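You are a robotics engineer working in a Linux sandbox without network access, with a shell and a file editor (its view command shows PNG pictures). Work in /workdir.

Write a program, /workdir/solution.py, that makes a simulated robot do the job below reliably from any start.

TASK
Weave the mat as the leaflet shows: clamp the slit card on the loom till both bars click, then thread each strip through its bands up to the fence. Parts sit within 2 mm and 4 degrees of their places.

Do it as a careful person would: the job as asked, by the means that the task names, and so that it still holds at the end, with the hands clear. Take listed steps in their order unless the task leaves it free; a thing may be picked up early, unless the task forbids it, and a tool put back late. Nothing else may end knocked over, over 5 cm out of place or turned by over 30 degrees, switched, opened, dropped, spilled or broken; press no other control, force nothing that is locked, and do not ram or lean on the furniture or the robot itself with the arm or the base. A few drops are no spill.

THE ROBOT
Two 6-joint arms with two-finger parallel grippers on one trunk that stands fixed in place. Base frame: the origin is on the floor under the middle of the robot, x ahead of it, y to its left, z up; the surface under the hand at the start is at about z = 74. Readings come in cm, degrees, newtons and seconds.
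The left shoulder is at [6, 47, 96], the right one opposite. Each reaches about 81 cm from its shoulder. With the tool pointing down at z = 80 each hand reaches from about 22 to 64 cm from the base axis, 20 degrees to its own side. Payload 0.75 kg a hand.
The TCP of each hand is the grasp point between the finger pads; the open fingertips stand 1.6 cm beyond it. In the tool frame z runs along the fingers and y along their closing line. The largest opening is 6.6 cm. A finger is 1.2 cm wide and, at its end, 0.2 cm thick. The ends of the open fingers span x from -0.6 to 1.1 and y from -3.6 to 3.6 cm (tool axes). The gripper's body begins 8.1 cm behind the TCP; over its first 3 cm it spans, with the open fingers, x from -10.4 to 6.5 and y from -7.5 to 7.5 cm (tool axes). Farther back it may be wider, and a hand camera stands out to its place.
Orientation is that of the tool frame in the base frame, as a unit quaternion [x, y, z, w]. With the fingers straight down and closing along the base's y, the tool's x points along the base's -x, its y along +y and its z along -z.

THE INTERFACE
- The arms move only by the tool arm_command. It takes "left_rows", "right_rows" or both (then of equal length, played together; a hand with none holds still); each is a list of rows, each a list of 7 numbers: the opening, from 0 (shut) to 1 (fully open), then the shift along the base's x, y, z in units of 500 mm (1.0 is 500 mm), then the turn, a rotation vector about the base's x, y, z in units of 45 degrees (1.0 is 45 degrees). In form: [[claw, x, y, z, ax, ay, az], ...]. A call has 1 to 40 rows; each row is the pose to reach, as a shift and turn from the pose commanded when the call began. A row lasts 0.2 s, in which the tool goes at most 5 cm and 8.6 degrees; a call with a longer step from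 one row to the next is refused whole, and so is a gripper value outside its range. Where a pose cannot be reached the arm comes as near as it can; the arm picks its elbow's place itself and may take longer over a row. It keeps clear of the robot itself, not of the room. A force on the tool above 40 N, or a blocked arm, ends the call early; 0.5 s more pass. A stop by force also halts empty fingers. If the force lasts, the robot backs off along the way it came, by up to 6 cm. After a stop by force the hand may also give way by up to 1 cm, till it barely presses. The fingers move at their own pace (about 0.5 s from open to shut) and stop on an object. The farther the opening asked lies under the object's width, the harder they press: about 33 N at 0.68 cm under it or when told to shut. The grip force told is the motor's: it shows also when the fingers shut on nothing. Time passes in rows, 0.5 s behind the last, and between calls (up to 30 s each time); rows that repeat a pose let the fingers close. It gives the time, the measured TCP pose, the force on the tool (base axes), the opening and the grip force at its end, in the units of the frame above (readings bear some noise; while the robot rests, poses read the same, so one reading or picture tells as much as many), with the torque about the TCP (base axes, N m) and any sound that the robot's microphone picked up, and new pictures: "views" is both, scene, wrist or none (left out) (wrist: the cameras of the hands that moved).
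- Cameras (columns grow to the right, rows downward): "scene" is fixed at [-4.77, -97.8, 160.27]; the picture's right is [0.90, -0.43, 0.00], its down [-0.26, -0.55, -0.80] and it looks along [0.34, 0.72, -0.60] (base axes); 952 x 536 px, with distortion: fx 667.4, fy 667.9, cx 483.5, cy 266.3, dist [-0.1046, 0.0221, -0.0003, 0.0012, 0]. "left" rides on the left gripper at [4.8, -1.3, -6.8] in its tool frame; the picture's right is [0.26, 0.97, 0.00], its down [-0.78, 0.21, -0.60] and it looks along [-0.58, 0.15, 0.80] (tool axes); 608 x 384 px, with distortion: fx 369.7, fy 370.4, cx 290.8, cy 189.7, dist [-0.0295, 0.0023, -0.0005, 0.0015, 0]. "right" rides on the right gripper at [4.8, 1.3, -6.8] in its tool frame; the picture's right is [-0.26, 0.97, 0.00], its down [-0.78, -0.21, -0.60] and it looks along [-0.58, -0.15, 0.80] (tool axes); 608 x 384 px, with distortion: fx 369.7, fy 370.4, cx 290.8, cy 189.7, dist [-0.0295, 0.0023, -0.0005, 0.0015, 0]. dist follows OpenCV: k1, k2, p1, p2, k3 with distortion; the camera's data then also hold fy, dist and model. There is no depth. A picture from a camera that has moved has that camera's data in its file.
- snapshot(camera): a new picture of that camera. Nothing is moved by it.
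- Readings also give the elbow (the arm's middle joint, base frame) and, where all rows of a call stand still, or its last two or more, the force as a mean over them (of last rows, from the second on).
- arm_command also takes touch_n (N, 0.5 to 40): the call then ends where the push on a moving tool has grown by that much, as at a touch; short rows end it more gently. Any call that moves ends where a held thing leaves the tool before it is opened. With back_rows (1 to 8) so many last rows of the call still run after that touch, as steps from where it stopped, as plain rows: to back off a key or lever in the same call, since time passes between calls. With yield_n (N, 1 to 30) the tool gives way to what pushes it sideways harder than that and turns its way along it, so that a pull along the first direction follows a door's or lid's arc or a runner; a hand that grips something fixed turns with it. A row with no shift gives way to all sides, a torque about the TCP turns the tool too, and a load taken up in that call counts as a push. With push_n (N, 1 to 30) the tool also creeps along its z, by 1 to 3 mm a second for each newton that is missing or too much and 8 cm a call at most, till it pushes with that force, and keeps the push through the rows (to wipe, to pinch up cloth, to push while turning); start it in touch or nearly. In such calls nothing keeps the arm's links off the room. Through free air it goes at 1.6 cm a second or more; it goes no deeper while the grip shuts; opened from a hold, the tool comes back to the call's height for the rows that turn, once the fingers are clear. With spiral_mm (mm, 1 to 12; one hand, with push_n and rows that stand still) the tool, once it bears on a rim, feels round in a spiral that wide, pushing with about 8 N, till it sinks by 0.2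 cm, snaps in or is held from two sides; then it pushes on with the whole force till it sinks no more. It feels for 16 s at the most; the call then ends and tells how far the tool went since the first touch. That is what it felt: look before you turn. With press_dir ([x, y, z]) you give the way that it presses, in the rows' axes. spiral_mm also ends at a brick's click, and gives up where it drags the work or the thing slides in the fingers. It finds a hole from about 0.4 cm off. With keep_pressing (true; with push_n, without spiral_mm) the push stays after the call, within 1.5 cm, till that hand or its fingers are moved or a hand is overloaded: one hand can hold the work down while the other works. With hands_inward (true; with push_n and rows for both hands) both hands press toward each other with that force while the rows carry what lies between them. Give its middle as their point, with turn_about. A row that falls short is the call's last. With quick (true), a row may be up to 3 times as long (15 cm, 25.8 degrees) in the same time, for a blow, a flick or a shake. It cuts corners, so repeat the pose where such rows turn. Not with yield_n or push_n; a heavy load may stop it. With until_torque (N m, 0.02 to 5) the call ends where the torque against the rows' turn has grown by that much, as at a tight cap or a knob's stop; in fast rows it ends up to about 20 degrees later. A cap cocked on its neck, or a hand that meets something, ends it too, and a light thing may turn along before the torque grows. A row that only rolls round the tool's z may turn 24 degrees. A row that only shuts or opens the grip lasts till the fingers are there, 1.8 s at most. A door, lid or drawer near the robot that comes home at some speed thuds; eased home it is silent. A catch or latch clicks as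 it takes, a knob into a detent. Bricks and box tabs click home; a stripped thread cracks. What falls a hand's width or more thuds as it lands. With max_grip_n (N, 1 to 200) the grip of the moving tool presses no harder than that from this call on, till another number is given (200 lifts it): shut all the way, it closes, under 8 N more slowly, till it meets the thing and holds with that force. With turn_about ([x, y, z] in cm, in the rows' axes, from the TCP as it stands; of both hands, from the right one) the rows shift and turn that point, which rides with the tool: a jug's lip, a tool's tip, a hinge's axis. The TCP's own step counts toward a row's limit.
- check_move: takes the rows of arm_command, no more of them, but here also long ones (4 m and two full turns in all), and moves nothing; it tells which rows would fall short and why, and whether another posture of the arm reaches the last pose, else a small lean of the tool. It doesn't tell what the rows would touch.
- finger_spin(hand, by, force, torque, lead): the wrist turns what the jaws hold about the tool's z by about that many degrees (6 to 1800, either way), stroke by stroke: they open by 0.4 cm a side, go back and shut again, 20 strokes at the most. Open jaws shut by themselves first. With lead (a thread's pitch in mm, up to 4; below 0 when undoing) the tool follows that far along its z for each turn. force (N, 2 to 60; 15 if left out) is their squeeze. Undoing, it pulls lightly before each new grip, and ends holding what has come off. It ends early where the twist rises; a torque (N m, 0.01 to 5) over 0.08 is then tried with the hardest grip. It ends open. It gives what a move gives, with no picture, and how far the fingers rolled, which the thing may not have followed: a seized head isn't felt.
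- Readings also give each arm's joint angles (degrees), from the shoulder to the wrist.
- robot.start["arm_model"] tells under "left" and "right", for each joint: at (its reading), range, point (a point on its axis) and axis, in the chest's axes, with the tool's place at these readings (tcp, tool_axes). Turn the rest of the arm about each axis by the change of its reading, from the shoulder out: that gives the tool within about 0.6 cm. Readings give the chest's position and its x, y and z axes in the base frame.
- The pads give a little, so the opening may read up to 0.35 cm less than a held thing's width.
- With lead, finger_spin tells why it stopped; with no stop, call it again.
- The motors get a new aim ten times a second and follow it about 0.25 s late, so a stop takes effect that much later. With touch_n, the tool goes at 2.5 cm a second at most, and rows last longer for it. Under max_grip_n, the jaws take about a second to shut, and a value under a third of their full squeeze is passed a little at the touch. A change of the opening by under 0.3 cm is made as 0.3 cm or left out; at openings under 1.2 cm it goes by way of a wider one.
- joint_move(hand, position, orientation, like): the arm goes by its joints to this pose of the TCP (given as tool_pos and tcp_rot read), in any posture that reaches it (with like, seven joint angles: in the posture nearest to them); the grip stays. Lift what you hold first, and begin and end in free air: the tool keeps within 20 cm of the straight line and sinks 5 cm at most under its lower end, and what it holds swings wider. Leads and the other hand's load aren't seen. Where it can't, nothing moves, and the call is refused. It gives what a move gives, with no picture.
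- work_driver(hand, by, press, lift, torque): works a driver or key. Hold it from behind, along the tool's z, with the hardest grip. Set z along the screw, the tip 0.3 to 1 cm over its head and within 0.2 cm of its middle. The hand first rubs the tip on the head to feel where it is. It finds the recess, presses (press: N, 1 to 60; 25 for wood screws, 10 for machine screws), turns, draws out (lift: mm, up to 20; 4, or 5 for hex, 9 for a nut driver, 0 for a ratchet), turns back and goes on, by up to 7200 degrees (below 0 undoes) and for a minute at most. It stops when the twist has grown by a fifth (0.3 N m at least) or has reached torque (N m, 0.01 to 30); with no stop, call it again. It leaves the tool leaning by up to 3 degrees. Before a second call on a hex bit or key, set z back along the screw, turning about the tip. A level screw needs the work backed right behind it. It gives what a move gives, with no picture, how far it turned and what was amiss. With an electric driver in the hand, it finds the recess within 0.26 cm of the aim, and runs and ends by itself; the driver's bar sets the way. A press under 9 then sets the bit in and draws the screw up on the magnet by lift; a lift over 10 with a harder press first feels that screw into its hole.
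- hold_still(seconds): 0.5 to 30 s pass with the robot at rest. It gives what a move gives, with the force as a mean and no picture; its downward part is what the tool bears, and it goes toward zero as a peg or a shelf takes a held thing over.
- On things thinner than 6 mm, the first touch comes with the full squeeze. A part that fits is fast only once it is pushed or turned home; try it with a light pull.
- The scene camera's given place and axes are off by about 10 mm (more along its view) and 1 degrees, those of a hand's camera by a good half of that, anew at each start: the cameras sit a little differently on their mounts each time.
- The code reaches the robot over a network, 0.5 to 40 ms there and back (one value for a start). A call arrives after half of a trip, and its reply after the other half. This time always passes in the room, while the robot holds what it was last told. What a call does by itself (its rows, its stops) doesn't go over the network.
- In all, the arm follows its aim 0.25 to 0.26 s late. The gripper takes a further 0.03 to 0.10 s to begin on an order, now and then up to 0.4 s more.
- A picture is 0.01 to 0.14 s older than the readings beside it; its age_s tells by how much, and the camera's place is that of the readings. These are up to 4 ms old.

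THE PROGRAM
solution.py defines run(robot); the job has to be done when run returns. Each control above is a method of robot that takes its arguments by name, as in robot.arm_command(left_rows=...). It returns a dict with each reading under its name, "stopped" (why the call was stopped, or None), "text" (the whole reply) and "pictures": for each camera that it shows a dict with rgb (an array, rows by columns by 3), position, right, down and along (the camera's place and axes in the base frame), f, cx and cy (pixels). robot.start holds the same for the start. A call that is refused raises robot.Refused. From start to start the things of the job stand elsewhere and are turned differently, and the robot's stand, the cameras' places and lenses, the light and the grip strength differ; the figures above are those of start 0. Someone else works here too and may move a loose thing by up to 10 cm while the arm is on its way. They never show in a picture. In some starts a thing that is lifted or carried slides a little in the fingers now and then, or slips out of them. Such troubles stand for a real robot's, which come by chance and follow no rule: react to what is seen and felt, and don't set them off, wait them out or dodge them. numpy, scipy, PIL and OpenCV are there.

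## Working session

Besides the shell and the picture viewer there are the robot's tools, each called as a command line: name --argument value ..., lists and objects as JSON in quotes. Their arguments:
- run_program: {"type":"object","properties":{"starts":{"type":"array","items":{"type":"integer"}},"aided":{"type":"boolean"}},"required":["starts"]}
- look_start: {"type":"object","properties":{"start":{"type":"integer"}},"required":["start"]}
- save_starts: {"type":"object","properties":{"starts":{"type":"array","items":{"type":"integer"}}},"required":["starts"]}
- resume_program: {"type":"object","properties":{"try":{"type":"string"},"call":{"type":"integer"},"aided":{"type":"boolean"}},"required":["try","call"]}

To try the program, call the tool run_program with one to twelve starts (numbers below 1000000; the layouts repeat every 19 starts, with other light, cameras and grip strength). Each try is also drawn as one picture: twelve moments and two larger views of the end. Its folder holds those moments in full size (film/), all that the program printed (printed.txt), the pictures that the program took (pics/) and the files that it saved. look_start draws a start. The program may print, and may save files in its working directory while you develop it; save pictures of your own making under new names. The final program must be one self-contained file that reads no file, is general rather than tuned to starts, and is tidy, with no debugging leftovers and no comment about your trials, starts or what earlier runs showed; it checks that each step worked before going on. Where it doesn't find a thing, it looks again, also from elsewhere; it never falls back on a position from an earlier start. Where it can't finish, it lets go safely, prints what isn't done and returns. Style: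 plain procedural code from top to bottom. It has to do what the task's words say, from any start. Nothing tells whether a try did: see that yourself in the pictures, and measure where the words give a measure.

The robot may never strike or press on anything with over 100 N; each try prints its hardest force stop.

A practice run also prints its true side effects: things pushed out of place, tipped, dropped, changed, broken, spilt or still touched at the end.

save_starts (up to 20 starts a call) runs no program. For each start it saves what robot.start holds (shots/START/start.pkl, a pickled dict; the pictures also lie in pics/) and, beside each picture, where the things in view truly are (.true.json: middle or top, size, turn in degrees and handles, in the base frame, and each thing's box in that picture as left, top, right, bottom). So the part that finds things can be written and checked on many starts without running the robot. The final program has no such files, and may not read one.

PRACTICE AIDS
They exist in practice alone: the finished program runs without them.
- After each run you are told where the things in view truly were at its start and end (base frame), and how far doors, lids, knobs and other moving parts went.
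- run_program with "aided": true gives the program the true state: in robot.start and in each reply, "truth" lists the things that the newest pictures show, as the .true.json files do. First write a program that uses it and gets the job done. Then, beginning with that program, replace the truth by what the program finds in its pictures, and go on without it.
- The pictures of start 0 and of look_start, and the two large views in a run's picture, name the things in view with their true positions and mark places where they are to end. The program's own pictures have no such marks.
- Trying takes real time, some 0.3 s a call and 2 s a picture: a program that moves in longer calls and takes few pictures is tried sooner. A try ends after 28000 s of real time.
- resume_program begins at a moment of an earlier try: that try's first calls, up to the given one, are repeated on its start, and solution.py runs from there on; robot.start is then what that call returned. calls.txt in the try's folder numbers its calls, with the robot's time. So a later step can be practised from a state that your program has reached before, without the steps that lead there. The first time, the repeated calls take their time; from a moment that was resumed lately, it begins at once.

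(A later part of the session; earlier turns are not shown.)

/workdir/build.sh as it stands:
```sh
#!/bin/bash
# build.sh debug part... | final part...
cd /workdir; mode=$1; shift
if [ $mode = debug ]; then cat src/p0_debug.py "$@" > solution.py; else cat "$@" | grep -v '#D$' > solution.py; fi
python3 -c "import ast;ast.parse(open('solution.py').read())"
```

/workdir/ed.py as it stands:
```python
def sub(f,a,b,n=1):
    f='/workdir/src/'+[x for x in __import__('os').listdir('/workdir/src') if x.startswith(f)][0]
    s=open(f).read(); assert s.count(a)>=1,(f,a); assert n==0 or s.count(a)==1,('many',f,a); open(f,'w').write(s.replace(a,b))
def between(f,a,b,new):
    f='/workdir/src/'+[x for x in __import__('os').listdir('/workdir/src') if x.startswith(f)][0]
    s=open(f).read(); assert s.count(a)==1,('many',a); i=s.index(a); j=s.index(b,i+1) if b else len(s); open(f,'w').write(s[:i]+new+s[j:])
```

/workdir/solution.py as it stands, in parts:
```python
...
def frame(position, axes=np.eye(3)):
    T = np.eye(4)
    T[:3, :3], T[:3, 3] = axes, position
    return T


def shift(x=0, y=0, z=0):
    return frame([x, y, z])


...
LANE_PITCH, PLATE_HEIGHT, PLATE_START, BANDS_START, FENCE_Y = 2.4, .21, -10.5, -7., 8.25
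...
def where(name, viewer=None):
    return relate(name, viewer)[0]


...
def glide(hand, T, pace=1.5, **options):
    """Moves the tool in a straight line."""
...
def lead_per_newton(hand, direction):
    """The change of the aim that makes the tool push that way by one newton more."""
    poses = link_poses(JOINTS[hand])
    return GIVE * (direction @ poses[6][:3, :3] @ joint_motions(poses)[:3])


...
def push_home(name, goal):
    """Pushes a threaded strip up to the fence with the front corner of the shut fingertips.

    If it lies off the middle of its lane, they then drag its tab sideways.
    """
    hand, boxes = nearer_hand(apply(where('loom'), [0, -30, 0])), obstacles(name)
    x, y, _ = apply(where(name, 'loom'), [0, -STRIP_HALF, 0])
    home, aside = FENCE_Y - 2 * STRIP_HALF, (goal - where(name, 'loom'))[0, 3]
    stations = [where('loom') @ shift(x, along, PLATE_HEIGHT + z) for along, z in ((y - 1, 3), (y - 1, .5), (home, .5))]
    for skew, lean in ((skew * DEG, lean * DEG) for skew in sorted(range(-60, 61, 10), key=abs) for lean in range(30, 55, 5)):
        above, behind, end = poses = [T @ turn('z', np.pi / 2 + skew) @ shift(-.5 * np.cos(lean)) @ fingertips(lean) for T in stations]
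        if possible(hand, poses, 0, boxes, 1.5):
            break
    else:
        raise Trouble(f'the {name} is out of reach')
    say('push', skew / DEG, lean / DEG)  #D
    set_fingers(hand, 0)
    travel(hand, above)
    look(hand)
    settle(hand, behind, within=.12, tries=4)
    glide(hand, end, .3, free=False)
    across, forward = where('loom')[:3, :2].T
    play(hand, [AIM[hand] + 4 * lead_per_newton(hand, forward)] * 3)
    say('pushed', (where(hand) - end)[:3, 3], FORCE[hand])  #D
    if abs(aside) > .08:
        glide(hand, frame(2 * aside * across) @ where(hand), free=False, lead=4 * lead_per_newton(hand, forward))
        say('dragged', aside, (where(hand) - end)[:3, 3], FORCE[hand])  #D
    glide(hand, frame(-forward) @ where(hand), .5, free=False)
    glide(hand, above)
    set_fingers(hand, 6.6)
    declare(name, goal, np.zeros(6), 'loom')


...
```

```bash
cd /workdir && grep -E "RESULT" runs/019_start40/said.txt | cut -c1-220
```

```text
1588.0 #4 RESULT ==== red 2 0.3 4
1588.0 #5 RESULT before True [-0.12, 0.04, -0.03, 0.04] finger [-27.58, -37.06, 18.63] card [-0.04, 0.04]
1601.8 #15 RESULT pushed True [-0.12, -0.0, -0.1, -0.0] finger [-0.14, -8.77, 0.75] card [-0.04, 0.04]
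1602.9 #17 RESULT dragged True [-0.11, -0.03, -0.09, -0.03] finger [0.38, -8.73, 0.84] card [-0.04, 0.04]
1604.1 #19 RESULT dragged True [-0.12, -0.01, -0.08, -0.01] finger [0.82, -8.68, 1.0] card [-0.04, 0.04]
1606.1 #21 RESULT left True [-0.12, -0.01, 0.09, -0.01] finger [0.91, -9.73, 0.95] card [-0.04, 0.04]
1612.2 #25 RESULT ==== blue 1 0.3 8
1612.2 #26 RESULT before True [-0.05, -0.04, 0.02, -0.04] finger [4.27, -9.77, 3.17] card [-0.04, 0.04]
1620.9 #33 RESULT pushed True [-0.04, -0.09, -0.05, -0.09] finger [-0.21, -8.79, 0.71] card [-0.05, 0.04]
1622.3 #35 RESULT dragged True [-0.05, -0.1, -0.05, -0.1] finger [0.21, -8.77, 0.86] card [-0.05, 0.04]
1623.7 #37 RESULT dragged True [-0.05, -0.1, -0.03, -0.1] finger [0.68, -8.78, 1.03] card [-0.04, 0.04]
1625.6 #39 RESULT left True [-0.06, -0.06, 0.14, -0.06] finger [0.84, -9.98, 1.08] card [-0.04, 0.04]
1630.9 #43 RESULT ==== blue 2 0.3 7
1630.9 #44 RESULT before True [-0.11, -0.0, -0.05, -0.0] finger [-7.73, -9.76, 3.35] card [-0.04, 0.04]
1639.4 #51 RESULT pushed True [-0.1, -0.05, -0.08, -0.05] finger [-0.25, -8.72, 0.73] card [-0.04, 0.04]
1640.9 #53 RESULT dragged True [-0.1, -0.03, -0.08, -0.03] finger [0.06, -8.7, 0.88] card [-0.04, 0.05]
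1642.3 #55 RESULT dragged True [-0.1, -0.04, -0.07, -0.04] finger [0.48, -8.66, 1.06] card [-0.04, 0.05]
1644.3 #57 RESULT left True [-0.1, -0.02, 0.07, -0.02] finger [0.51, -9.76, 0.86] card [-0.04, 0.05]
1660.5 #62 RESULT ==== red 1 0.3 2
1660.5 #63 RESULT before True [-0.17, -0.04, -0.09, -0.04] finger [8.9, -9.64, 3.45] card [-0.04, 0.05]
1669.3 #70 RESULT pushed True [-0.18, -0.05, -0.16, -0.05] finger [-0.32, -8.77, 0.69] card [-0.04, 0.05]
1670.9 #72 RESULT dragged True [-0.18, -0.03, -0.17, -0.03] finger [-0.03, -8.76, 0.67] card [-0.04, 0.04]
1672.2 #74 RESULT dragged True [-0.18, 0.07, -0.04, 0.07] finger [0.44, -8.74, 0.78] card [-0.04, 0.04]
1674.1 #76 RESULT left True [-0.18, 0.15, -0.04, 0.15] finger [0.6, -9.66, 0.74] card [-0.03, 0.04]
1679.8 #80 RESULT ==== yellow 2 -0.3 7
1679.8 #81 RESULT before True [0.01, -0.02, 0.02, -0.02] finger [-12.44, -9.7, 3.24] card [-0.03, 0.04]
1691.4 #91 RESULT pushed True [0.02, -0.04, 0.07, -0.04] finger [0.27, -8.66, 0.71] card [-0.03, 0.04]
1692.7 #93 RESULT dragged True [0.01, -0.03, 0.05, -0.03] finger [-0.04, -8.71, 0.66] card [-0.03, 0.04]
1694.0 #95 RESULT dragged True [0.01, -0.05, 0.05, -0.05] finger [-0.34, -8.71, 0.67] card [-0.03, 0.04]
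1695.9 #97 RESULT left True [0.01, -0.02, -0.08, -0.02] finger [-0.45, -9.69, 0.56] card [-0.03, 0.04]
```

```bash
cd /workdir && export OPENBLAS_NUM_THREADS=1 && cat > t33.py <<'E'
import sys,re,glob,numpy as np
for r in sorted(glob.glob('runs/01[567]_start*')):
    t=open(r+'/said.txt').read()
    H=[(m[1],int(m[0]),eval(m[2])) for m in re.findall(r'HOME (\d) (\w+ \d) (\[.*\])',t)]
    groups=[]
    for n,p,v in H:
        if p==0: groups.append([n,[]])
        groups[-1][1].append(v)
    if len(groups)<12: continue
    first=groups[:6]; last=groups[-6:]
    print(r[5:].ljust(14),' | '.join('%5.2f %5.2f %5.2f'%(a[1][0][0],a[1][-1][0],b[1][-1][0]) for a,b in zip(first,last)))
E
python3 t33.py
```

```text
015_start1     -0.08 -0.05 -0.01 | -0.03 -0.01  0.05 | -0.00 -0.03  0.06 | -0.03 -0.05  0.03 |  0.06  0.06  0.07 | -0.06 -0.02 -0.00
015_start11    -0.17 -0.12 -0.11 | -0.11 -0.04  0.03 | -0.01 -0.02  0.03 |  0.02  0.02  0.05 | -0.03 -0.00  0.03 | -0.01 -0.01  0.00
015_start13    -0.04  0.02  0.00 | -0.04 -0.02  0.00 |  0.03  0.03  0.02 | -0.04 -0.01  0.01 | -0.09 -0.05 -0.03 | -0.07 -0.03 -0.03
015_start14    -0.08 -0.00 -0.08 | -0.05 -0.01 -0.11 | -0.04 -0.04 -0.08 |  0.04 -0.01 -0.04 |  0.06  0.06  0.02 | -0.01 -0.07 -0.07
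015_start2      0.07  0.08  0.01 |  0.08  0.14  0.02 | -0.01  0.01  0.01 | -0.01  0.00  0.02 |  0.07  0.05  0.03 |  0.03  0.12  0.12
015_start5     -0.04 -0.02  0.01 | -0.07 -0.04  0.04 | -0.00  0.01  0.03 | -0.02  0.01  0.04 |  0.00 -0.01  0.01 | -0.04  0.01  0.04
015_start6     -0.12 -0.10 -0.08 | -0.02 -0.01  0.01 |  0.05  0.09  0.05 |  0.02 -0.01  0.00 |  0.01  0.04  0.05 |  0.03  0.03  0.04
016_start12     0.05  0.04 -0.01 | -0.13 -0.06  0.00 | -0.08 -0.10 -0.00 | -0.00 -0.00 -0.01 | -0.05  0.01 -0.01 | -0.03 -0.04 -0.04
016_start16     0.01  0.05  0.08 | -0.05 -0.00  0.05 | -0.10 -0.09  0.02 | -0.10 -0.08  0.01 | -0.02 -0.02 -0.01 | -0.04  0.01 -0.00
016_start18    -0.03  0.02 -0.02 | -0.06 -0.06 -0.04 |  0.00 -0.01  0.05 | -0.01 -0.01  0.04 |  0.03  0.03  0.06 |  0.02  0.02  0.07
016_start19     0.01  0.03 -0.02 | -0.10 -0.07 -0.05 | -0.04 -0.05 -0.05 | -0.06 -0.11 -0.04 |  0.06  0.10  0.10 |  0.06  0.07  0.11
016_start21     0.02  0.03  0.04 | -0.11 -0.06  0.04 | -0.03 -0.05  0.04 | -0.04 -0.02  0.05 |  0.00  0.02  0.03 | -0.07 -0.00  0.00
016_start22     0.04  0.03  0.06 |  0.01 -0.03  0.07 |  0.11  0.10  0.07 | -0.03 -0.03 -0.01 | -0.07 -0.02 -0.01 | -0.03 -0.04 -0.06
016_start23    -0.09 -0.08  0.02 | -0.03 -0.01  0.01 | -0.03 -0.02  0.02 | -0.02  0.00  0.02 |  0.06  0.08  0.03 | -0.04 -0.04 -0.05
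016_start24    -0.06 -0.09  0.06 | -0.09  0.03  0.05 | -0.06  0.02  0.03 |  0.05  0.05  0.04 | -0.05 -0.04  0.01 |  0.03  0.10  0.10
016_start29    -0.01 -0.03 -0.07 | -0.03 -0.03 -0.10 | -0.05 -0.08 -0.10 | -0.02 -0.04 -0.03 | -0.01 -0.04 -0.03 | -0.01  0.04  0.07
016_start34    -0.02  0.07 -0.02 |  0.00 -0.02 -0.02 | -0.05 -0.05 -0.01 |  0.00  0.02  0.03 | -0.06 -0.05 -0.05 |  0.00  0.00 -0.01
016_start36     0.05  0.07  0.01 |  0.03  0.03  0.02 | -0.02 -0.02  0.01 |  0.05  0.11  0.05 | -0.05 -0.04 -0.03 | -0.02 -0.01 -0.01
016_start9      0.04  0.13  0.02 | -0.03  0.02  0.04 | -0.01  0.03  0.05 |  0.06  0.09  0.05 | -0.09 -0.06 -0.03 | -0.01 -0.01  0.00
017_start101   -0.06 -0.09 -0.11 |  0.07  0.01 -0.01 |  0.03  0.08  0.03 | -0.02 -0.02 -0.05 |  0.02  0.02 -0.04 | -0.07 -0.07 -0.08
017_start40    -0.05 -0.04 -0.13 | -0.05 -0.00 -0.09 |  0.03 -0.02 -0.02 | -0.06  0.03 -0.08 | -0.13 -0.09 -0.07 | -0.02  0.02  0.03
017_start42     0.04  0.07  0.07 | -0.04 -0.02  0.06 |  0.03  0.07  0.08 | -0.00  0.01  0.08 |  0.00  0.03  0.06 | -0.03  0.05  0.06
017_start43    -0.05 -0.04  0.08 | -0.03 -0.03  0.07 |  0.01 -0.00  0.07 | -0.02 -0.03  0.05 |  0.05  0.03  0.06 |  0.03  0.02  0.03
017_start47    -0.02  0.01  0.03 | -0.01 -0.02 -0.00 |  0.01 -0.03  0.00 | -0.09 -0.03 -0.01 |  0.01  0.02  0.04 | -0.06  0.02  0.04
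017_start54    -0.11 -0.08 -0.09 | -0.11 -0.07 -0.07 | -0.02 -0.00 -0.01 | -0.07 -0.07 -0.09 |  0.02  0.02 -0.04 | -0.07 -0.10 -0.11
017_start59     0.03  0.06  0.04 |  0.08  0.13  0.04 |  0.04  0.03  0.04 | -0.06 -0.03 -0.03 | -0.05 -0.06 -0.04 | -0.03 -0.02 -0.02
017_start62     0.02  0.06  0.08 | -0.00  0.05  0.06 |  0.01  0.02  0.07 | -0.00 -0.03  0.09 | -0.01  0.01  0.08 |  0.02  0.01  0.05
017_start66    -0.01 -0.01  0.03 | -0.05  0.00 -0.01 | -0.01 -0.00  0.00 |  0.08  0.12  0.06 | -0.04 -0.01 -0.01 |  0.05  0.09  0.09
017_start71    -0.11 -0.09 -0.11 |  0.02  0.00  0.01 | -0.05 -0.09  0.00 | -0.06 -0.02 -0.00 |  0.08  0.08  0.03 | -0.00 -0.06 -0.08
017_start77    -0.04 -0.03  0.05 | -0.02  0.02  0.07 | -0.02  0.02  0.08 | -0.02 -0.03  0.01 |  0.01  0.01  0.04 | -0.00  0.03  0.05
017_start83    -0.07 -0.07 -0.08 | -0.06 -0.03 -0.03 | -0.06 -0.04 -0.02 | -0.01 -0.03 -0.01 |  0.03  0.03  0.02 |  0.01  0.01  0.01
```

```bash
cd /workdir && export OPENBLAS_NUM_THREADS=1 && python3 - <<'E'
from ed import *
sub('p9','''    stations = [where('loom') @ shift(x, along, PLATE_HEIGHT + z) for along, z in ((y - 1, 3), (y - 1, .5), (home, .5))]
''','''    drag = .27 * np.sign(aside) * (abs(aside) > .11)
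    stations = [where('loom') @ shift(x - 1.3 * drag, along, PLATE_HEIGHT + z) for along, z in ((y - 1, 3), (y - 1, .5), (home, .5))]
''')
sub('p9','''    if abs(aside) > .08:
        glide(hand, frame(2 * aside * across) @ where(hand), free=False, lead=4 * lead_per_newton(hand, forward))
''','''    for _ in range(2 if drag else 0):
        glide(hand, frame(drag * across) @ where(hand), free=False, lead=4 * lead_per_newton(hand, forward))
''')
E
./build.sh debug src/p[1-9]*.py && timeout 550 python3 fake.py "[7]" 2>&1 | tail -5 | cut -c1-200; ./build.sh final src/p[1-9]*.py; rm -rf dev/src_v10; cp -r src dev/src_v10; python3 -m pyflakes solution.py 2>&1 | head; awk '{ if (length($0)>125) c++ } END {print c}' solution.py; awk '{ if (length($0)>m) m=length($0) } END {print m}' solution.py
```

```text
The mat is woven.
7 calls 428 pics 122 robot 945 cpu 61
python3.13: No module named pyflakes
15
136
```

```bash
cd /workdir && grep -c '#D' solution.py; grep -n -E "say\(|DEBUG|note_|show\(" solution.py | head; wc -l solution.py; ls runs | tail -2
```

```text
0
1550 solution.py
018_start40
019_start40
```

run_program --starts '[200,201,202,203,204,205,206,207,208,209,210,211]'

```text
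start 200: the program ran to its end; ended at 1406 s after 713 calls; force stops 0; side effects: none; picture: runs/020_start200/film.png
truly, at the start (base frame, cm): slit card middle [45.5, 14.6, 75.9], turned -88.0 degrees; red card strip middle [46.4, -27.6, 75.9], turned -88.0 degrees; blue card strip middle [32.0, -27.6, 75.9], turned -90.0 degrees; yellow card strip middle [56.0, -27.6, 75.9], turned -92.0 degrees; red card strip middle [36.8, -31.8, 75.9], turned -89.0 degrees; blue card strip middle [51.2, -27.6, 75.9], turned -90.0 degrees; yellow card strip middle [41.6, -27.6, 75.9], turned -92.0 degrees; clamp bar middle [61.0, 14.6, 75.6], turned -93.0 degrees; clamp bar middle [61.0, -27.4, 75.6], turned -87.0 degrees; weaving loom middle [45.5, -6.9, 76.9], turned -90.0 degrees; yellow painting t-shirt middle [58.2, -47.5, 79.2], its own corners (two of the hem, then the upper outer ends) [[69.2, -45.0, 79.5], [68.9, -52.5, 78.9], [61.0, -54.2, 79.1], [61.2, -41.2, 79.2]], the middle of its top edge [69.3, -47.3, 79.1], 28% lying open; folded yellow t-shirt middle [59.0, -48.4, 77.1], turned -89.0 degrees; folded yellow t-shirt middle [60.0, -48.0, 75.0], turned -91.0 degrees; weaving board middle [56.5, -6.4, 74.4], turned -90.0 degrees; white wavy ring middle [54.0, -66.8, 74.5], turned -38.0 degrees
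truly, at the end (base frame, cm): slit card middle [45.5, -6.3, 78.7], turned -90.0 degrees; red card strip middle [39.5, -6.3, 78.8], turned -89.0 degrees; blue card strip middle [41.9, -6.3, 78.8], turned -90.0 degrees; yellow card strip middle [51.4, -6.4, 78.8], turned -90.0 degrees; red card strip middle [46.7, -6.4, 78.8], turned -89.0 degrees; blue card strip middle [49.1, -6.4, 78.8], turned -90.0 degrees; yellow card strip middle [44.3, -6.4, 78.8], turned -90.0 degrees; clamp bar middle [36.9, -6.4, 78.6], turned -90.0 degrees; clamp bar middle [54.1, -6.4, 78.6], turned -90.0 degrees; yellow painting t-shirt middle [58.2, -47.5, 79.2], its own corners (two of the hem, then the upper outer ends) [[69.2, -45.0, 79.5], [68.9, -52.5, 78.9], [61.0, -54.2, 79.1], [61.2, -41.2, 79.2]], the middle of its top edge [69.3, -47.3, 79.1], 28% lying open; folded yellow t-shirt middle [59.0, -48.4, 77.1], turned -89.0 degrees; folded yellow t-shirt middle [60.0, -48.0, 75.0], turned -91.0 degrees; weaving loom middle [45.5, -6.9, 76.9], turned -90.0 degrees; white wavy ring middle [54.0, -66.8, 74.5], turned -38.0 degrees
The mat is woven.

start 201: the program ran to its end; ended at 1300 s after 640 calls; force stops 0; side effects: none; picture: runs/020_start201/film.png
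truly, at the start (base frame, cm): slit card middle [50.5, 24.6, 75.9], turned -88.0 degrees; red card strip middle [51.4, -17.6, 75.9], turned -88.0 degrees; blue card strip middle [31.4, -25.1, 75.6], turned 78.0 degrees; yellow card strip middle [61.0, -17.6, 75.9], turned -92.0 degrees; red card strip middle [41.8, -17.6, 75.9], turned -88.0 degrees; blue card strip middle [56.2, -17.6, 75.9], turned -90.0 degrees; yellow card strip middle [33.4, -4.1, 75.9], turned -70.0 degrees; clamp bar middle [66.0, 24.6, 75.6], turned -93.0 degrees; clamp bar middle [66.0, -17.4, 75.6], turned -87.0 degrees; weaving loom middle [50.5, 3.1, 76.9], turned -90.0 degrees; weaving board middle [61.5, 3.6, 74.4], turned -90.0 degrees; yellow painting t-shirt middle [63.2, -37.5, 79.2], its own corners (two of the hem, then the upper outer ends) [[74.2, -35.0, 79.5], [73.9, -42.5, 78.9], [66.0, -44.2, 79.1], [66.3, -31.2, 79.2]], the middle of its top edge [74.3, -37.3, 79.1], 28% lying open; folded yellow t-shirt middle [64.0, -38.4, 77.1], turned -89.0 degrees; folded yellow t-shirt middle [65.0, -38.0, 75.0], turned -91.0 degrees
truly, at the end (base frame, cm): slit card middle [50.5, 3.7, 78.7], turned -90.0 degrees; red card strip middle [44.5, 3.7, 78.8], turned -90.0 degrees; blue card strip middle [54.1, 3.7, 78.8], turned -90.0 degrees; yellow card strip middle [49.2, 3.7, 78.8], turned -90.0 degrees; red card strip middle [51.7, 3.7, 78.8], turned -90.0 degrees; blue card strip middle [46.9, 3.7, 78.8], turned -90.0 degrees; yellow card strip middle [56.4, 3.7, 78.8], turned -90.0 degrees; clamp bar middle [59.1, 3.6, 78.6], turned -90.0 degrees; clamp bar middle [41.9, 3.6, 78.6], turned -90.0 degrees; yellow painting t-shirt middle [63.2, -37.5, 79.2], its own corners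 (two of the hem, then the upper outer ends) [[74.2, -34.9, 79.5], [73.9, -42.5, 78.9], [66.0, -44.2, 79.1], [66.2, -31.2, 79.2]], the middle of its top edge [74.3, -37.3, 79.1], 28% lying open; folded yellow t-shirt middle [64.0, -38.4, 77.1], turned -89.0 degrees; folded yellow t-shirt middle [65.0, -38.0, 75.0], turned -91.0 degrees; white wavy ring middle [59.0, -56.7, 74.5], turned -38.0 degrees
The mat is woven.

start 202: the program ran to its end; ended at 1287 s after 621 calls; force stops 0; side effects: none; picture: runs/020_start202/film.png
truly, at the start (base frame, cm): slit card middle [45.5, 19.6, 75.9], turned -88.0 degrees; red card strip middle [46.4, -22.6, 75.9], turned -88.0 degrees; blue card strip middle [29.8, -28.6, 75.9], turned -85.0 degrees; yellow card strip middle [56.0, -22.6, 75.9], turned -92.0 degrees; red card strip middle [35.3, -28.0, 75.9], turned 87.0 degrees; blue card strip middle [51.2, -22.6, 75.9], turned -90.0 degrees; yellow card strip middle [41.6, -22.6, 75.9], turned -92.0 degrees; clamp bar middle [61.0, 19.6, 75.6], turned -93.0 degrees; clamp bar middle [61.0, -22.4, 75.6], turned -87.0 degrees; weaving loom middle [45.5, -1.9, 76.9], turned -90.0 degrees; weaving board middle [56.5, -1.4, 74.4], turned -90.0 degrees; yellow painting t-shirt middle [58.2, -42.5, 79.2], its own corners (two of the hem, then the upper outer ends) [[69.2, -40.0, 79.5], [68.9, -47.5, 78.9], [61.0, -49.2, 79.1], [61.2, -36.2, 79.2]], the middle of its top edge [69.3, -42.3, 79.1], 28% lying open; mat leaflet middle [74.9, -1.4, 88.2], turned -90.0 degrees; folded yellow t-shirt middle [59.0, -43.4, 77.1], turned -89.0 degrees; folded yellow t-shirt middle [60.0, -43.0, 75.0], turned -91.0 degrees
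truly, at the end (base frame, cm): slit card middle [45.5, -1.3, 78.7], turned -90.0 degrees; red card strip middle [46.7, -1.3, 78.8], turned -90.0 degrees; blue card strip middle [49.1, -1.3, 78.8], turned -90.0 degrees; yellow card strip middle [51.5, -1.3, 78.8], turned -90.0 degrees; red card strip middle [39.5, -1.3, 78.8], turned -90.0 degrees; blue card strip middle [41.9, -1.3, 78.8], turned -90.0 degrees; yellow card strip middle [44.3, -1.3, 78.8], turned -90.0 degrees; clamp bar middle [36.9, -1.4, 78.6], turned -90.0 degrees; clamp bar middle [54.1, -1.4, 78.6], turned -90.0 degrees; yellow painting t-shirt middle [58.2, -42.5, 79.2], its own corners (two of the hem, then the upper outer ends) [[69.2, -40.0, 79.5], [68.9, -47.5, 78.9], [61.0, -49.2, 79.1], [61.2, -36.2, 79.2]], the middle of its top edge [69.3, -42.3, 79.1], 28% lying open; folded yellow t-shirt middle [59.0, -43.4, 77.1], turned -89.0 degrees; folded yellow t-shirt middle [60.0, -43.0, 75.0], turned -91.0 degrees; white wavy ring middle [54.0, -61.8, 74.5], turned -38.0 degrees
The mat is woven.

start 203: the program ran to its end; ended at 1333 s after 627 calls; force stops 0; side effects: none; picture: runs/020_start203/film.png
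truly, at the start (base frame, cm): slit card middle [50.5, 24.6, 75.9], turned -88.0 degrees; red card strip middle [51.4, -17.6, 75.9], turned -88.0 degrees; blue card strip middle [38.4, -17.4, 75.9], turned 83.0 degrees; yellow card strip middle [61.0, -17.6, 75.9], turned -92.0 degrees; red card strip middle [30.0, -25.5, 75.0], turned 90.0 degrees; blue card strip middle [56.2, -17.6, 75.9], turned -90.0 degrees; yellow card strip middle [46.6, -17.6, 75.9], turned -92.0 degrees; clamp bar middle [66.0, 24.6, 75.6], turned -93.0 degrees; clamp bar middle [66.0, -17.4, 75.6], turned -87.0 degrees; weaving loom middle [50.5, 3.1, 76.9], turned -90.0 degrees; weaving board middle [61.5, 3.6, 74.4], turned -90.0 degrees
truly, at the end (base frame, cm): slit card middle [50.5, 3.7, 78.7], turned -90.0 degrees; red card strip middle [44.5, 3.7, 78.8], turned -90.0 degrees; blue card strip middle [46.9, 3.7, 78.8], turned -90.0 degrees; yellow card strip middle [56.5, 3.7, 78.8], turned -90.0 degrees; red card strip middle [51.7, 3.7, 78.8], turned -90.0 degrees; blue card strip middle [54.1, 3.7, 78.8], turned -90.0 degrees; yellow card strip middle [49.3, 3.7, 78.8], turned -90.0 degrees; clamp bar middle [59.1, 3.6, 78.6], turned -90.0 degrees; clamp bar middle [41.9, 3.6, 78.6], turned -90.0 degrees; yellow painting t-shirt middle [63.2, -37.5, 79.2], its own corners (two of the hem, then the upper outer ends) [[74.2, -35.0, 79.5], [73.9, -42.5, 78.9], [66.0, -44.2, 79.1], [66.2, -31.2, 79.2]], the middle of its top edge [74.3, -37.3, 79.1], 28% lying open; folded yellow t-shirt middle [64.0, -38.4, 77.1], turned -89.0 degrees; folded yellow t-shirt middle [65.0, -38.0, 75.0], turned -91.0 degrees; white wavy ring middle [59.0, -56.8, 74.5], turned -38.0 degrees
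The mat is woven.

start 204: the program ran to its end; ended at 1280 s after 620 calls; force stops 0; side effects: none; picture: runs/020_start204/film.png
truly, at the start (base frame, cm): slit card middle [45.5, 19.6, 75.9], turned -88.0 degrees; red card strip middle [46.4, -22.6, 75.9], turned -88.0 degrees; blue card strip middle [27.1, -8.6, 75.9], turned -62.0 degrees; yellow card strip middle [56.0, -22.6, 75.9], turned -92.0 degrees; red card strip middle [35.3, -34.4, 75.6], turned 93.0 degrees; blue card strip middle [51.2, -22.6, 75.9], turned -90.0 degrees; yellow card strip middle [41.6, -22.6, 75.9], turned -92.0 degrees; clamp bar middle [61.0, 19.6, 75.6], turned -93.0 degrees; clamp bar middle [61.0, -22.4, 75.6], turned -87.0 degrees; weaving loom middle [45.5, -1.9, 76.9], turned -90.0 degrees; yellow painting t-shirt middle [58.2, -42.5, 79.2], its own corners (two of the hem, then the upper outer ends) [[69.2, -40.0, 79.5], [68.9, -47.5, 78.9], [61.0, -49.2, 79.1], [61.2, -36.2, 79.2]], the middle of its top edge [69.3, -42.3, 79.1], 28% lying open; folded yellow t-shirt middle [59.0, -43.4, 77.1], turned -89.0 degrees; weaving board middle [56.5, -1.4, 74.4], turned -90.0 degrees; folded yellow t-shirt middle [60.0, -43.0, 75.0], turned -91.0 degrees
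truly, at the end (base frame, cm): slit card middle [45.4, -1.3, 78.7], turned -90.0 degrees; red card strip middle [39.4, -1.3, 78.8], turned -90.0 degrees; blue card strip middle [49.1, -1.3, 78.8], turned -90.0 degrees; yellow card strip middle [51.4, -1.3, 78.8], turned -90.0 degrees; red card strip middle [46.7, -1.3, 78.8], turned -90.0 degrees; blue card strip middle [41.9, -1.3, 78.8], turned -90.0 degrees; yellow card strip middle [44.3, -1.3, 78.8], turned -90.0 degrees; clamp bar middle [36.9, -1.4, 78.6], turned -90.0 degrees; clamp bar middle [54.1, -1.4, 78.6], turned -90.0 degrees; yellow painting t-shirt middle [58.2, -42.5, 79.2], its own corners (two of the hem, then the upper outer ends) [[69.2, -40.0, 79.5], [68.9, -47.5, 78.9], [61.0, -49.2, 79.1], [61.2, -36.2, 79.2]], the middle of its top edge [69.3, -42.3, 79.1], 28% lying open; folded yellow t-shirt middle [59.0, -43.4, 77.1], turned -89.0 degrees; folded yellow t-shirt middle [60.0, -43.0, 75.0], turned -91.0 degrees; white wavy ring middle [54.0, -61.8, 74.5], turned -38.0 degrees
The mat is woven.

start 205: the program ran to its end; ended at 2114 s after 1185 calls; force stops 0; side effects: none; picture: runs/020_start205/film.png
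truly, at the start (base frame, cm): slit card middle [50.5, 14.6, 75.9], turned -88.0 degrees; red card strip middle [51.4, -27.6, 75.9], turned -88.0 degrees; blue card strip middle [34.7, -28.4, 75.9], turned 96.0 degrees; yellow card strip middle [61.0, -27.6, 75.9], turned -92.0 degrees; red card strip middle [41.8, -27.6, 75.9], turned -88.0 degrees; blue card strip middle [29.0, -26.6, 75.0], turned 89.0 degrees; yellow card strip middle [46.6, -27.6, 75.9], turned -92.0 degrees; clamp bar middle [69.9, 20.4, 75.6], turned -157.0 degrees; clamp bar middle [66.0, -27.4, 75.6], turned -87.0 degrees; weaving loom middle [50.5, -6.9, 76.9], turned -90.0 degrees; weaving board middle [61.5, -6.4, 74.4], turned -90.0 degrees; yellow painting t-shirt middle [63.2, -47.5, 79.2], its own corners (two of the hem, then the upper outer ends) [[74.2, -45.0, 79.5], [73.9, -52.5, 78.9], [66.0, -54.2, 79.1], [66.2, -41.2, 79.2]], the middle of its top edge [74.3, -47.3, 79.1], 28% lying open; folded yellow t-shirt middle [64.0, -48.4, 77.1], turned -89.0 degrees
truly, at the end (base frame, cm): slit card middle [50.5, -6.1, 78.7], turned -90.0 degrees; red card strip middle [51.8, -6.1, 78.9], turned -90.0 degrees; blue card strip middle [47.0, -6.1, 78.9], turned -90.0 degrees; yellow card strip middle [56.5, -6.1, 78.9], turned -92.0 degrees; red card strip middle [44.5, -6.1, 78.8], turned -90.0 degrees; blue card strip middle [54.2, -6.1, 78.8], turned -90.0 degrees; yellow card strip middle [49.4, -6.1, 78.8], turned -90.0 degrees; clamp bar middle [41.9, -6.1, 78.6], turned 90.0 degrees; clamp bar middle [59.1, -6.2, 78.6], turned -90.0 degrees; yellow painting t-shirt middle [63.2, -47.5, 79.2], its own corners (two of the hem, then the upper outer ends) [[74.2, -45.0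, 79.5], [73.9, -52.5, 78.9], [66.0, -54.2, 79.1], [66.2, -41.2, 79.2]], the middle of its top edge [74.3, -47.3, 79.1], 28% lying open; folded yellow t-shirt middle [64.0, -48.4, 77.1], turned -89.0 degrees; weaving loom middle [50.5, -6.6, 76.9], turned -90.0 degrees; folded yellow t-shirt middle [65.0, -48.0, 75.0], turned -91.0 degrees
Mishap: the red 1 does not go through its bands
Mishap: the blue 1 is not to be seen at the loom
Mishap: the blue 2 is not in the fingers
Mishap: the blue 2 does not go through its bands
Mishap: the yellow 2 is not at its place
The mat is woven.

start 206: the program ran to its end; ended at 1325 s after 655 calls; force stops 0; side effects: none; picture: runs/020_start206/film.png
truly, at the start (base frame, cm): slit card middle [50.5, 24.6, 75.9], turned -88.0 degrees; red card strip middle [51.4, -17.6, 75.9], turned -88.0 degrees; blue card strip middle [30.4, -24.5, 75.0], turned 105.0 degrees; yellow card strip middle [61.0, -17.6, 75.9], turned -92.0 degrees; red card strip middle [41.8, -17.6, 75.9], turned -88.0 degrees; blue card strip middle [56.2, -17.6, 75.9], turned -90.0 degrees; yellow card strip middle [46.6, -17.6, 75.9], turned -92.0 degrees; clamp bar middle [66.0, 24.6, 75.6], turned -93.0 degrees; clamp bar middle [66.0, -17.4, 75.6], turned -87.0 degrees; weaving loom middle [50.5, 3.1, 76.9], turned -90.0 degrees; weaving board middle [61.5, 3.6, 74.4], turned -90.0 degrees
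truly, at the end (base frame, cm): slit card middle [50.5, 3.6, 78.7], turned -90.0 degrees; red card strip middle [51.8, 3.7, 78.8], turned -89.0 degrees; blue card strip middle [54.2, 3.7, 78.8], turned -89.0 degrees; yellow card strip middle [56.5, 3.7, 78.8], turned -90.0 degrees; red card strip middle [44.5, 3.6, 78.8], turned -89.0 degrees; blue card strip middle [46.9, 3.7, 78.8], turned -89.0 degrees; yellow card strip middle [49.3, 3.7, 78.8], turned -89.0 degrees; clamp bar middle [59.1, 3.6, 78.6], turned -90.0 degrees; clamp bar middle [41.9, 3.6, 78.6], turned -90.0 degrees; yellow painting t-shirt middle [63.2, -37.5, 79.2], its own corners (two of the hem, then the upper outer ends) [[74.2, -35.0, 79.5], [73.9, -42.5, 78.9], [66.0, -44.2, 79.1], [66.2, -31.2, 79.2]], the middle of its top edge [74.3, -37.3, 79.1], 28% lying open; folded yellow t-shirt middle [64.0, -38.4, 77.1], turned -89.0 degrees; white wavy ring middle [59.0, -56.8, 74.5], turned -38.0 degrees; folded yellow t-shirt middle [65.0, -38.0, 75.0], turned -91.0 degrees
Mishap: the red 1 has been moved
The mat is woven.

start 207: the program ran to its end; ended at 1450 s after 702 calls; force stops 0; side effects: none; picture: runs/020_start207/film.png
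truly, at the start (base frame, cm): slit card middle [40.5, 14.6, 75.9], turned -88.0 degrees; red card strip middle [41.4, -27.6, 75.9], turned -88.0 degrees; blue card strip middle [27.0, -27.6, 75.9], turned -90.0 degrees; yellow card strip middle [51.0, -27.6, 75.9], turned -92.0 degrees; red card strip middle [31.8, -27.6, 75.9], turned -88.0 degrees; blue card strip middle [46.2, -27.6, 75.9], turned -90.0 degrees; yellow card strip middle [36.6, -27.6, 75.9], turned -92.0 degrees; clamp bar middle [56.0, 14.6, 75.6], turned -93.0 degrees; clamp bar middle [56.0, -27.4, 75.6], turned -87.0 degrees; weaving loom middle [40.5, -6.9, 76.9], turned -90.0 degrees; yellow painting t-shirt middle [53.2, -47.5, 79.2], its own corners (two of the hem, then the upper outer ends) [[64.2, -45.0, 79.5], [63.9, -52.5, 78.9], [56.0, -54.2, 79.1], [56.2, -41.2, 79.2]], the middle of its top edge [64.3, -47.3, 79.1], 28% lying open; folded yellow t-shirt middle [54.0, -48.4, 77.1], turned -89.0 degrees; folded yellow t-shirt middle [55.0, -48.0, 75.0], turned -91.0 degrees; weaving board middle [51.5, -6.4, 74.4], turned -90.0 degrees; white wavy ring middle [49.0, -66.8, 74.5], turned -38.0 degrees; white wavy ring middle [61.0, -66.7, 74.5], turned -83.0 degrees
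truly, at the end (base frame, cm): slit card middle [40.5, -6.3, 78.7], turned -90.0 degrees; red card strip middle [41.7, -6.4, 78.8], turned -90.0 degrees; blue card strip middle [44.0, -6.4, 78.8], turned -90.0 degrees; yellow card strip middle [46.5, -6.3, 78.8], turned -90.0 degrees; red card strip middle [34.4, -6.3, 78.8], turned -90.0 degrees; blue card strip middle [36.8, -6.3, 78.8], turned -90.0 degrees; yellow card strip middle [39.3, -6.3, 78.8], turned -90.0 degrees; clamp bar middle [31.9, -6.4, 78.6], turned -90.0 degrees; clamp bar middle [49.1, -6.4, 78.6], turned 90.0 degrees; yellow painting t-shirt middle [53.2, -47.5, 79.2], its own corners (two of the hem, then the upper outer ends) [[64.2, -45.0, 79.5], [63.9, -52.5, 78.9], [56.0, -54.2, 79.1], [56.2, -41.2, 79.2]], the middle of its top edge [64.3, -47.3, 79.1], 28% lying open; folded yellow t-shirt middle [54.0, -48.4, 77.1], turned -89.0 degrees; folded yellow t-shirt middle [55.0, -48.0, 75.0], turned -91.0 degrees; weaving loom middle [40.5, -6.9, 76.9], turned -90.0 degrees; white wavy ring middle [49.0, -66.8, 74.5], turned -38.0 degrees
The mat is woven.

start 208: the program ran to its end; ended at 1334 s after 641 calls; force stops 0; side effects: none; picture: runs/020_start208/film.png
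truly, at the start (base frame, cm): slit card middle [40.5, 14.6, 75.9], turned -88.0 degrees; red card strip middle [41.4, -27.6, 75.9], turned -88.0 degrees; blue card strip middle [27.0, -27.6, 75.9], turned -90.0 degrees; yellow card strip middle [51.0, -27.6, 75.9], turned -92.0 degrees; red card strip middle [31.8, -27.6, 75.9], turned -88.0 degrees; blue card strip middle [46.2, -27.6, 75.9], turned -90.0 degrees; yellow card strip middle [36.6, -27.6, 75.9], turned -92.0 degrees; clamp bar middle [56.0, 14.6, 75.6], turned -93.0 degrees; clamp bar middle [56.0, -27.4, 75.6], turned -87.0 degrees; weaving loom middle [40.5, -6.9, 76.9], turned -90.0 degrees; weaving board middle [51.5, -6.4, 74.4], turned -90.0 degrees; yellow painting t-shirt middle [53.2, -47.5, 79.2], its own corners (two of the hem, then the upper outer ends) [[64.2, -45.0, 79.5], [63.9, -52.5, 78.9], [56.0, -54.2, 79.1], [56.2, -41.2, 79.2]], the middle of its top edge [64.3, -47.3, 79.1], 28% lying open; folded yellow t-shirt middle [54.0, -48.4, 77.1], turned -89.0 degrees; folded yellow t-shirt middle [55.0, -48.0, 75.0], turned -91.0 degrees; mat leaflet middle [69.9, -6.4, 88.2], turned -90.0 degrees; white wavy ring middle [49.0, -66.8, 74.5], turned -38.0 degrees
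truly, at the end (base frame, cm): slit card middle [40.5, -6.3, 78.7], turned -90.0 degrees; red card strip middle [41.8, -6.3, 78.8], turned -90.0 degrees; blue card strip middle [44.2, -6.3, 78.8], turned -90.0 degrees; yellow card strip middle [46.6, -6.3, 78.8], turned -90.0 degrees; red card strip middle [34.6, -6.3, 78.8], turned -90.0 degrees; blue card strip middle [37.0, -6.3, 78.8], turned -90.0 degrees; yellow card strip middle [39.3, -6.3, 78.8], turned -89.0 degrees; clamp bar middle [31.9, -6.4, 78.6], turned -90.0 degrees; clamp bar middle [49.1, -6.4, 78.6], turned 90.0 degrees; yellow painting t-shirt middle [53.2, -47.5, 79.2], its own corners (two of the hem, then the upper outer ends) [[64.2, -45.0, 79.5], [63.9, -52.5, 78.9], [56.0, -54.2, 79.1], [56.2, -41.2, 79.2]], the middle of its top edge [64.3, -47.3, 79.1], 28% lying open; folded yellow t-shirt middle [54.0, -48.4, 77.1], turned -89.0 degrees; folded yellow t-shirt middle [55.0, -48.0, 75.0], turned -91.0 degrees; weaving loom middle [40.5, -6.9, 76.9], turned -90.0 degrees; white wavy ring middle [49.0, -66.8, 74.5], turned -38.0 degrees
Mishap: the right arm was stopped: stopped in row 6 (right hand): the held thing left the tool; the commanded pose is now the measured one
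The mat is woven.

start 209: the program ran to its end; ended at 1474 s after 704 calls; force stops 0; side effects: none; picture: runs/020_start209/film.png
truly, at the start (base frame, cm): slit card middle [45.5, 24.6, 75.9], turned -88.0 degrees; red card strip middle [46.4, -17.6, 75.9], turned -88.0 degrees; blue card strip middle [29.1, -10.4, 75.9], turned 91.0 degrees; yellow card strip middle [56.0, -17.6, 75.9], turned -92.0 degrees; red card strip middle [30.5, -28.4, 75.7], turned 91.0 degrees; blue card strip middle [51.2, -17.6, 75.9], turned -90.0 degrees; yellow card strip middle [41.6, -17.6, 75.9], turned -92.0 degrees; clamp bar middle [61.0, 24.6, 75.6], turned -93.0 degrees; clamp bar middle [65.2, -22.8, 75.6], turned 8.0 degrees; yellow painting t-shirt middle [58.2, -37.5, 79.2], its own corners (two of the hem, then the upper outer ends) [[69.2, -35.0, 79.5], [68.9, -42.5, 78.9], [61.0, -44.2, 79.1], [61.2, -31.2, 79.2]], the middle of its top edge [69.3, -37.3, 79.1], 28% lying open; folded yellow t-shirt middle [59.0, -38.4, 77.1], turned -89.0 degrees; folded yellow t-shirt middle [60.0, -38.0, 75.0], turned -91.0 degrees; weaving loom middle [45.5, 3.1, 76.9], turned -90.0 degrees; white wavy ring middle [54.0, -56.8, 74.5], turned -38.0 degrees; white wavy ring middle [66.0, -56.7, 74.5], turned -83.0 degrees; weaving board middle [56.5, 3.6, 74.4], turned -90.0 degrees
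truly, at the end (base frame, cm): slit card middle [45.6, 3.7, 78.7], turned -90.0 degrees; red card strip middle [39.6, 3.7, 78.8], turned -90.0 degrees; blue card strip middle [49.2, 3.7, 78.8], turned -90.0 degrees; yellow card strip middle [51.5, 3.7, 78.8], turned -90.0 degrees; red card strip middle [46.8, 3.7, 78.8], turned -90.0 degrees; blue card strip middle [42.0, 3.7, 78.8], turned -90.0 degrees; yellow card strip middle [44.4, 3.7, 78.8], turned -90.0 degrees; clamp bar middle [54.1, 3.6, 78.6], turned -90.0 degrees; clamp bar middle [36.9, 3.6, 78.6], turned 90.0 degrees; yellow painting t-shirt middle [58.2, -37.5, 79.2], its own corners (two of the hem, then the upper outer ends) [[69.2, -35.0, 79.5], [68.9, -42.5, 78.9], [61.0, -44.2, 79.1], [61.2, -31.2, 79.2]], the middle of its top edge [69.3, -37.3, 79.1], 28% lying open; folded yellow t-shirt middle [59.0, -38.4, 77.1], turned -89.0 degrees; folded yellow t-shirt middle [60.0, -38.0, 75.0], turned -91.0 degrees; white wavy ring middle [54.0, -56.8, 74.5], turned -38.0 degrees; weaving loom middle [45.5, 3.1, 76.9], turned -90.0 degrees
Mishap: the yellow 1 has been moved
The mat is woven.

start 210: the program ran to its end; ended at 1260 s after 651 calls; force stops 0; side effects: none; picture: runs/020_start210/film.png
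truly, at the start (base frame, cm): slit card middle [45.5, 19.6, 75.9], turned -88.0 degrees; red card strip middle [46.4, -22.6, 75.9], turned -88.0 degrees; blue card strip middle [29.0, -10.7, 75.9], turned 91.0 degrees; yellow card strip middle [56.0, -22.6, 75.9], turned -92.0 degrees; red card strip middle [36.8, -22.6, 75.9], turned -88.0 degrees; blue card strip middle [51.2, -22.6, 75.9], turned -90.0 degrees; yellow card strip middle [41.6, -22.6, 75.9], turned -92.0 degrees; clamp bar middle [61.0, 19.6, 75.6], turned -93.0 degrees; clamp bar middle [61.0, -22.4, 75.6], turned -87.0 degrees; weaving loom middle [45.5, -1.9, 76.9], turned -90.0 degrees; weaving board middle [56.5, -1.4, 74.4], turned -90.0 degrees; yellow painting t-shirt middle [58.2, -42.5, 79.2], its own corners (two of the hem, then the upper outer ends) [[69.2, -40.0, 79.5], [68.9, -47.5, 78.9], [61.0, -49.2, 79.1], [61.2, -36.2, 79.2]], the middle of its top edge [69.3, -42.3, 79.1], 28% lying open; folded yellow t-shirt middle [59.0, -43.4, 77.1], turned -89.0 degrees; folded yellow t-shirt middle [60.0, -43.0, 75.0], turned -91.0 degrees; mat leaflet middle [74.9, -1.4, 88.2], turned -90.0 degrees
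truly, at the end (base frame, cm): slit card middle [45.4, -1.3, 78.7], turned -90.0 degrees; red card strip middle [46.7, -1.3, 78.8], turned -90.0 degrees; blue card strip middle [49.1, -1.3, 78.8], turned -90.0 degrees; yellow card strip middle [51.4, -1.3, 78.8], turned -90.0 degrees; red card strip middle [39.5, -1.3, 78.8], turned -90.0 degrees; blue card strip middle [41.9, -1.3, 78.8], turned -90.0 degrees; yellow card strip middle [44.3, -1.4, 78.8], turned -90.0 degrees; clamp bar middle [36.9, -1.4, 78.6], turned -90.0 degrees; clamp bar middle [54.1, -1.4, 78.6], turned -90.0 degrees; yellow painting t-shirt middle [58.2, -42.5, 79.2], its own corners (two of the hem, then the upper outer ends) [[69.2, -40.0, 79.5], [68.9, -47.5, 78.9], [61.0, -49.2, 79.1], [61.2, -36.3, 79.1]], the middle of its top edge [69.3, -42.3, 79.1], 28% lying open; folded yellow t-shirt middle [59.0, -43.4, 77.1], turned -89.0 degrees; folded yellow t-shirt middle [60.0, -43.0, 75.0], turned -91.0 degrees; white wavy ring middle [54.0, -61.8, 74.5], turned -38.0 degrees
The mat is woven.

start 211: the program ran to its end; ended at 870 s after 443 calls; force stops 1, the hardest at 40 N; side effects: none; picture: runs/020_start211/film.png
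truly, at the start (base frame, cm): slit card middle [55.5, 19.6, 75.9], turned -88.0 degrees; red card strip middle [56.4, -22.6, 75.9], turned -88.0 degrees; blue card strip middle [42.0, -22.6, 75.9], turned -90.0 degrees; yellow card strip middle [66.0, -22.6, 75.9], turned -92.0 degrees; red card strip middle [46.8, -22.6, 75.9], turned -88.0 degrees; blue card strip middle [61.2, -22.6, 75.9], turned -90.0 degrees; yellow card strip middle [34.7, -16.7, 75.0], turned 100.0 degrees; clamp bar middle [71.0, 19.6, 75.6], turned -93.0 degrees; clamp bar middle [71.0, -22.4, 75.6], turned -87.0 degrees; weaving loom middle [55.5, -1.9, 76.9], turned -90.0 degrees; yellow painting t-shirt middle [68.2, -42.5, 79.2], its own corners (two of the hem, then the upper outer ends) [[79.2, -40.0, 79.5], [78.9, -47.5, 78.9], [71.0, -49.2, 79.1], [71.2, -36.2, 79.2]], the middle of its top edge [79.3, -42.3, 79.1], 28% lying open; folded yellow t-shirt middle [69.0, -43.4, 77.1], turned -89.0 degrees; folded yellow t-shirt middle [70.0, -43.0, 75.0], turned -91.0 degrees; weaving board middle [66.5, -1.4, 74.4], turned -90.0 degrees
truly, at the end (base frame, cm): slit card middle [55.5, -1.4, 78.7], turned -90.0 degrees; red card strip middle [56.4, -22.6, 75.9], turned -88.0 degrees; blue card strip middle [42.0, -22.6, 75.9], turned -90.0 degrees; yellow card strip middle [66.0, -22.6, 75.9], turned -92.0 degrees; red card strip middle [46.8, -22.6, 75.9], turned -88.0 degrees; blue card strip middle [61.2, -22.6, 75.9], turned -90.0 degrees; yellow card strip middle [34.7, -16.7, 75.0], turned 100.0 degrees; clamp bar middle [64.1, -1.4, 78.6], turned -90.0 degrees; clamp bar middle [71.9, -22.2, 75.6], turned -81.0 degrees; yellow painting t-shirt middle [68.2, -42.5,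 79.2], its own corners (two of the hem, then the upper outer ends) [[79.2, -40.0, 79.5], [78.9, -47.5, 78.9], [71.0, -49.2, 79.1], [71.2, -36.2, 79.2]], the middle of its top edge [79.3, -42.3, 79.1], 28% lying open
Mishap: the left arm was stopped: stopped in row 4 (left hand): the force on the tool passed its limit at 40 N (the readings are from after the stop); the commanded pose is now the measured one
Mishap: the fingers have missed the bar 1
Mishap: no grip takes the bar 1 to its place
Mishap: no grip takes the bar 1 to its place
Mishap: no grip takes the bar 1 to its place
Mishap: no grip takes the bar 1 to its place
Mishap: no grip takes the bar 1 to its place
Mishap: no grip takes the bar 1 to its place
Not done: bar on the near pegs; red strip in lane 1; red strip in lane 4; blue strip in lane 2; blue strip in lane 5; yellow strip in lane 3; yellow strip in lane 6
```

```bash
cd /workdir
ls runs/020_start205 runs/020_start205/pics | head -20; ls runs/020_start205/pics | wc -l; head -c 1500 runs/020_start211/calls.txt
```

```text
runs/020_start205:
calls.txt
film
film.png
pics
printed.txt
solution.py

runs/020_start205/pics:
000_left.json
000_left.png
000_right.json
000_right.png
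000_scene.json
000_scene.png
003_left.json
003_left.png
006_right.json
006_right.png
010_right.json
402
1 0.9 s joint_move
2 1.8 s joint_move
3 1.8 s snapshot
4 10.6 s arm_command
5 11.9 s arm_command
6 11.9 s snapshot
7 18.4 s arm_command
8 21.5 s arm_command
9 21.5 s snapshot
10 27.7 s arm_command
11 27.8 s snapshot
12 34.3 s arm_command
13 34.3 s snapshot
14 43.6 s arm_command
15 43.6 s snapshot
16 52.9 s arm_command
17 57.2 s arm_command
18 61.0 s arm_command
19 61.0 s snapshot
20 65.0 s arm_command
21 65.0 s snapshot
22 72.5 s arm_command
23 76.8 s arm_command
24 76.8 s snapshot
25 83.9 s arm_command
26 84.7 s arm_command
27 84.7 s snapshot
28 90.9 s arm_command
29 94.6 s arm_command
30 94.7 s snapshot
31 100.2 s arm_command
32 100.2 s snapshot
33 103.3 s arm_command
34 103.3 s snapshot
35 106.3 s arm_command
36 106.3 s snapshot
37 138.2 s arm_command
38 138.3 s snapshot
39 171.2 s arm_command
40 171.2 s snapshot
41 204.8 s arm_command
42 204.8 s snapshot
43 216.2 s arm_command
44 216.2 s snapshot
45 221.8 s arm_command
46 221.8 s snapshot
47 230.5 s arm_command
48 230.5 s snapshot
49 232.4 s arm_command
50 234.1 s arm_command
51 234.1 s snapshot
52 235.1 s arm_command
53 236.2 s arm_command
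54 237.5 s arm_command
55 239.4 s arm_command
56 239.5 s snapshot
57 242.3 s arm_command
58 242.3 s snapshot
59 245.4 s arm_command
60 245.5 s snapshot
61 248.2 s arm_command
62 248.2 s snapshot
63 249.5 s arm_command
64 250.4 s arm_command
65 251.3 s arm_command
66 252.3 s arm_command
67 253.2 s arm_command
68 254.1 s arm_command
69 254.1 s snapshot
70 255.2 s arm_command
71 256.2 s a
```

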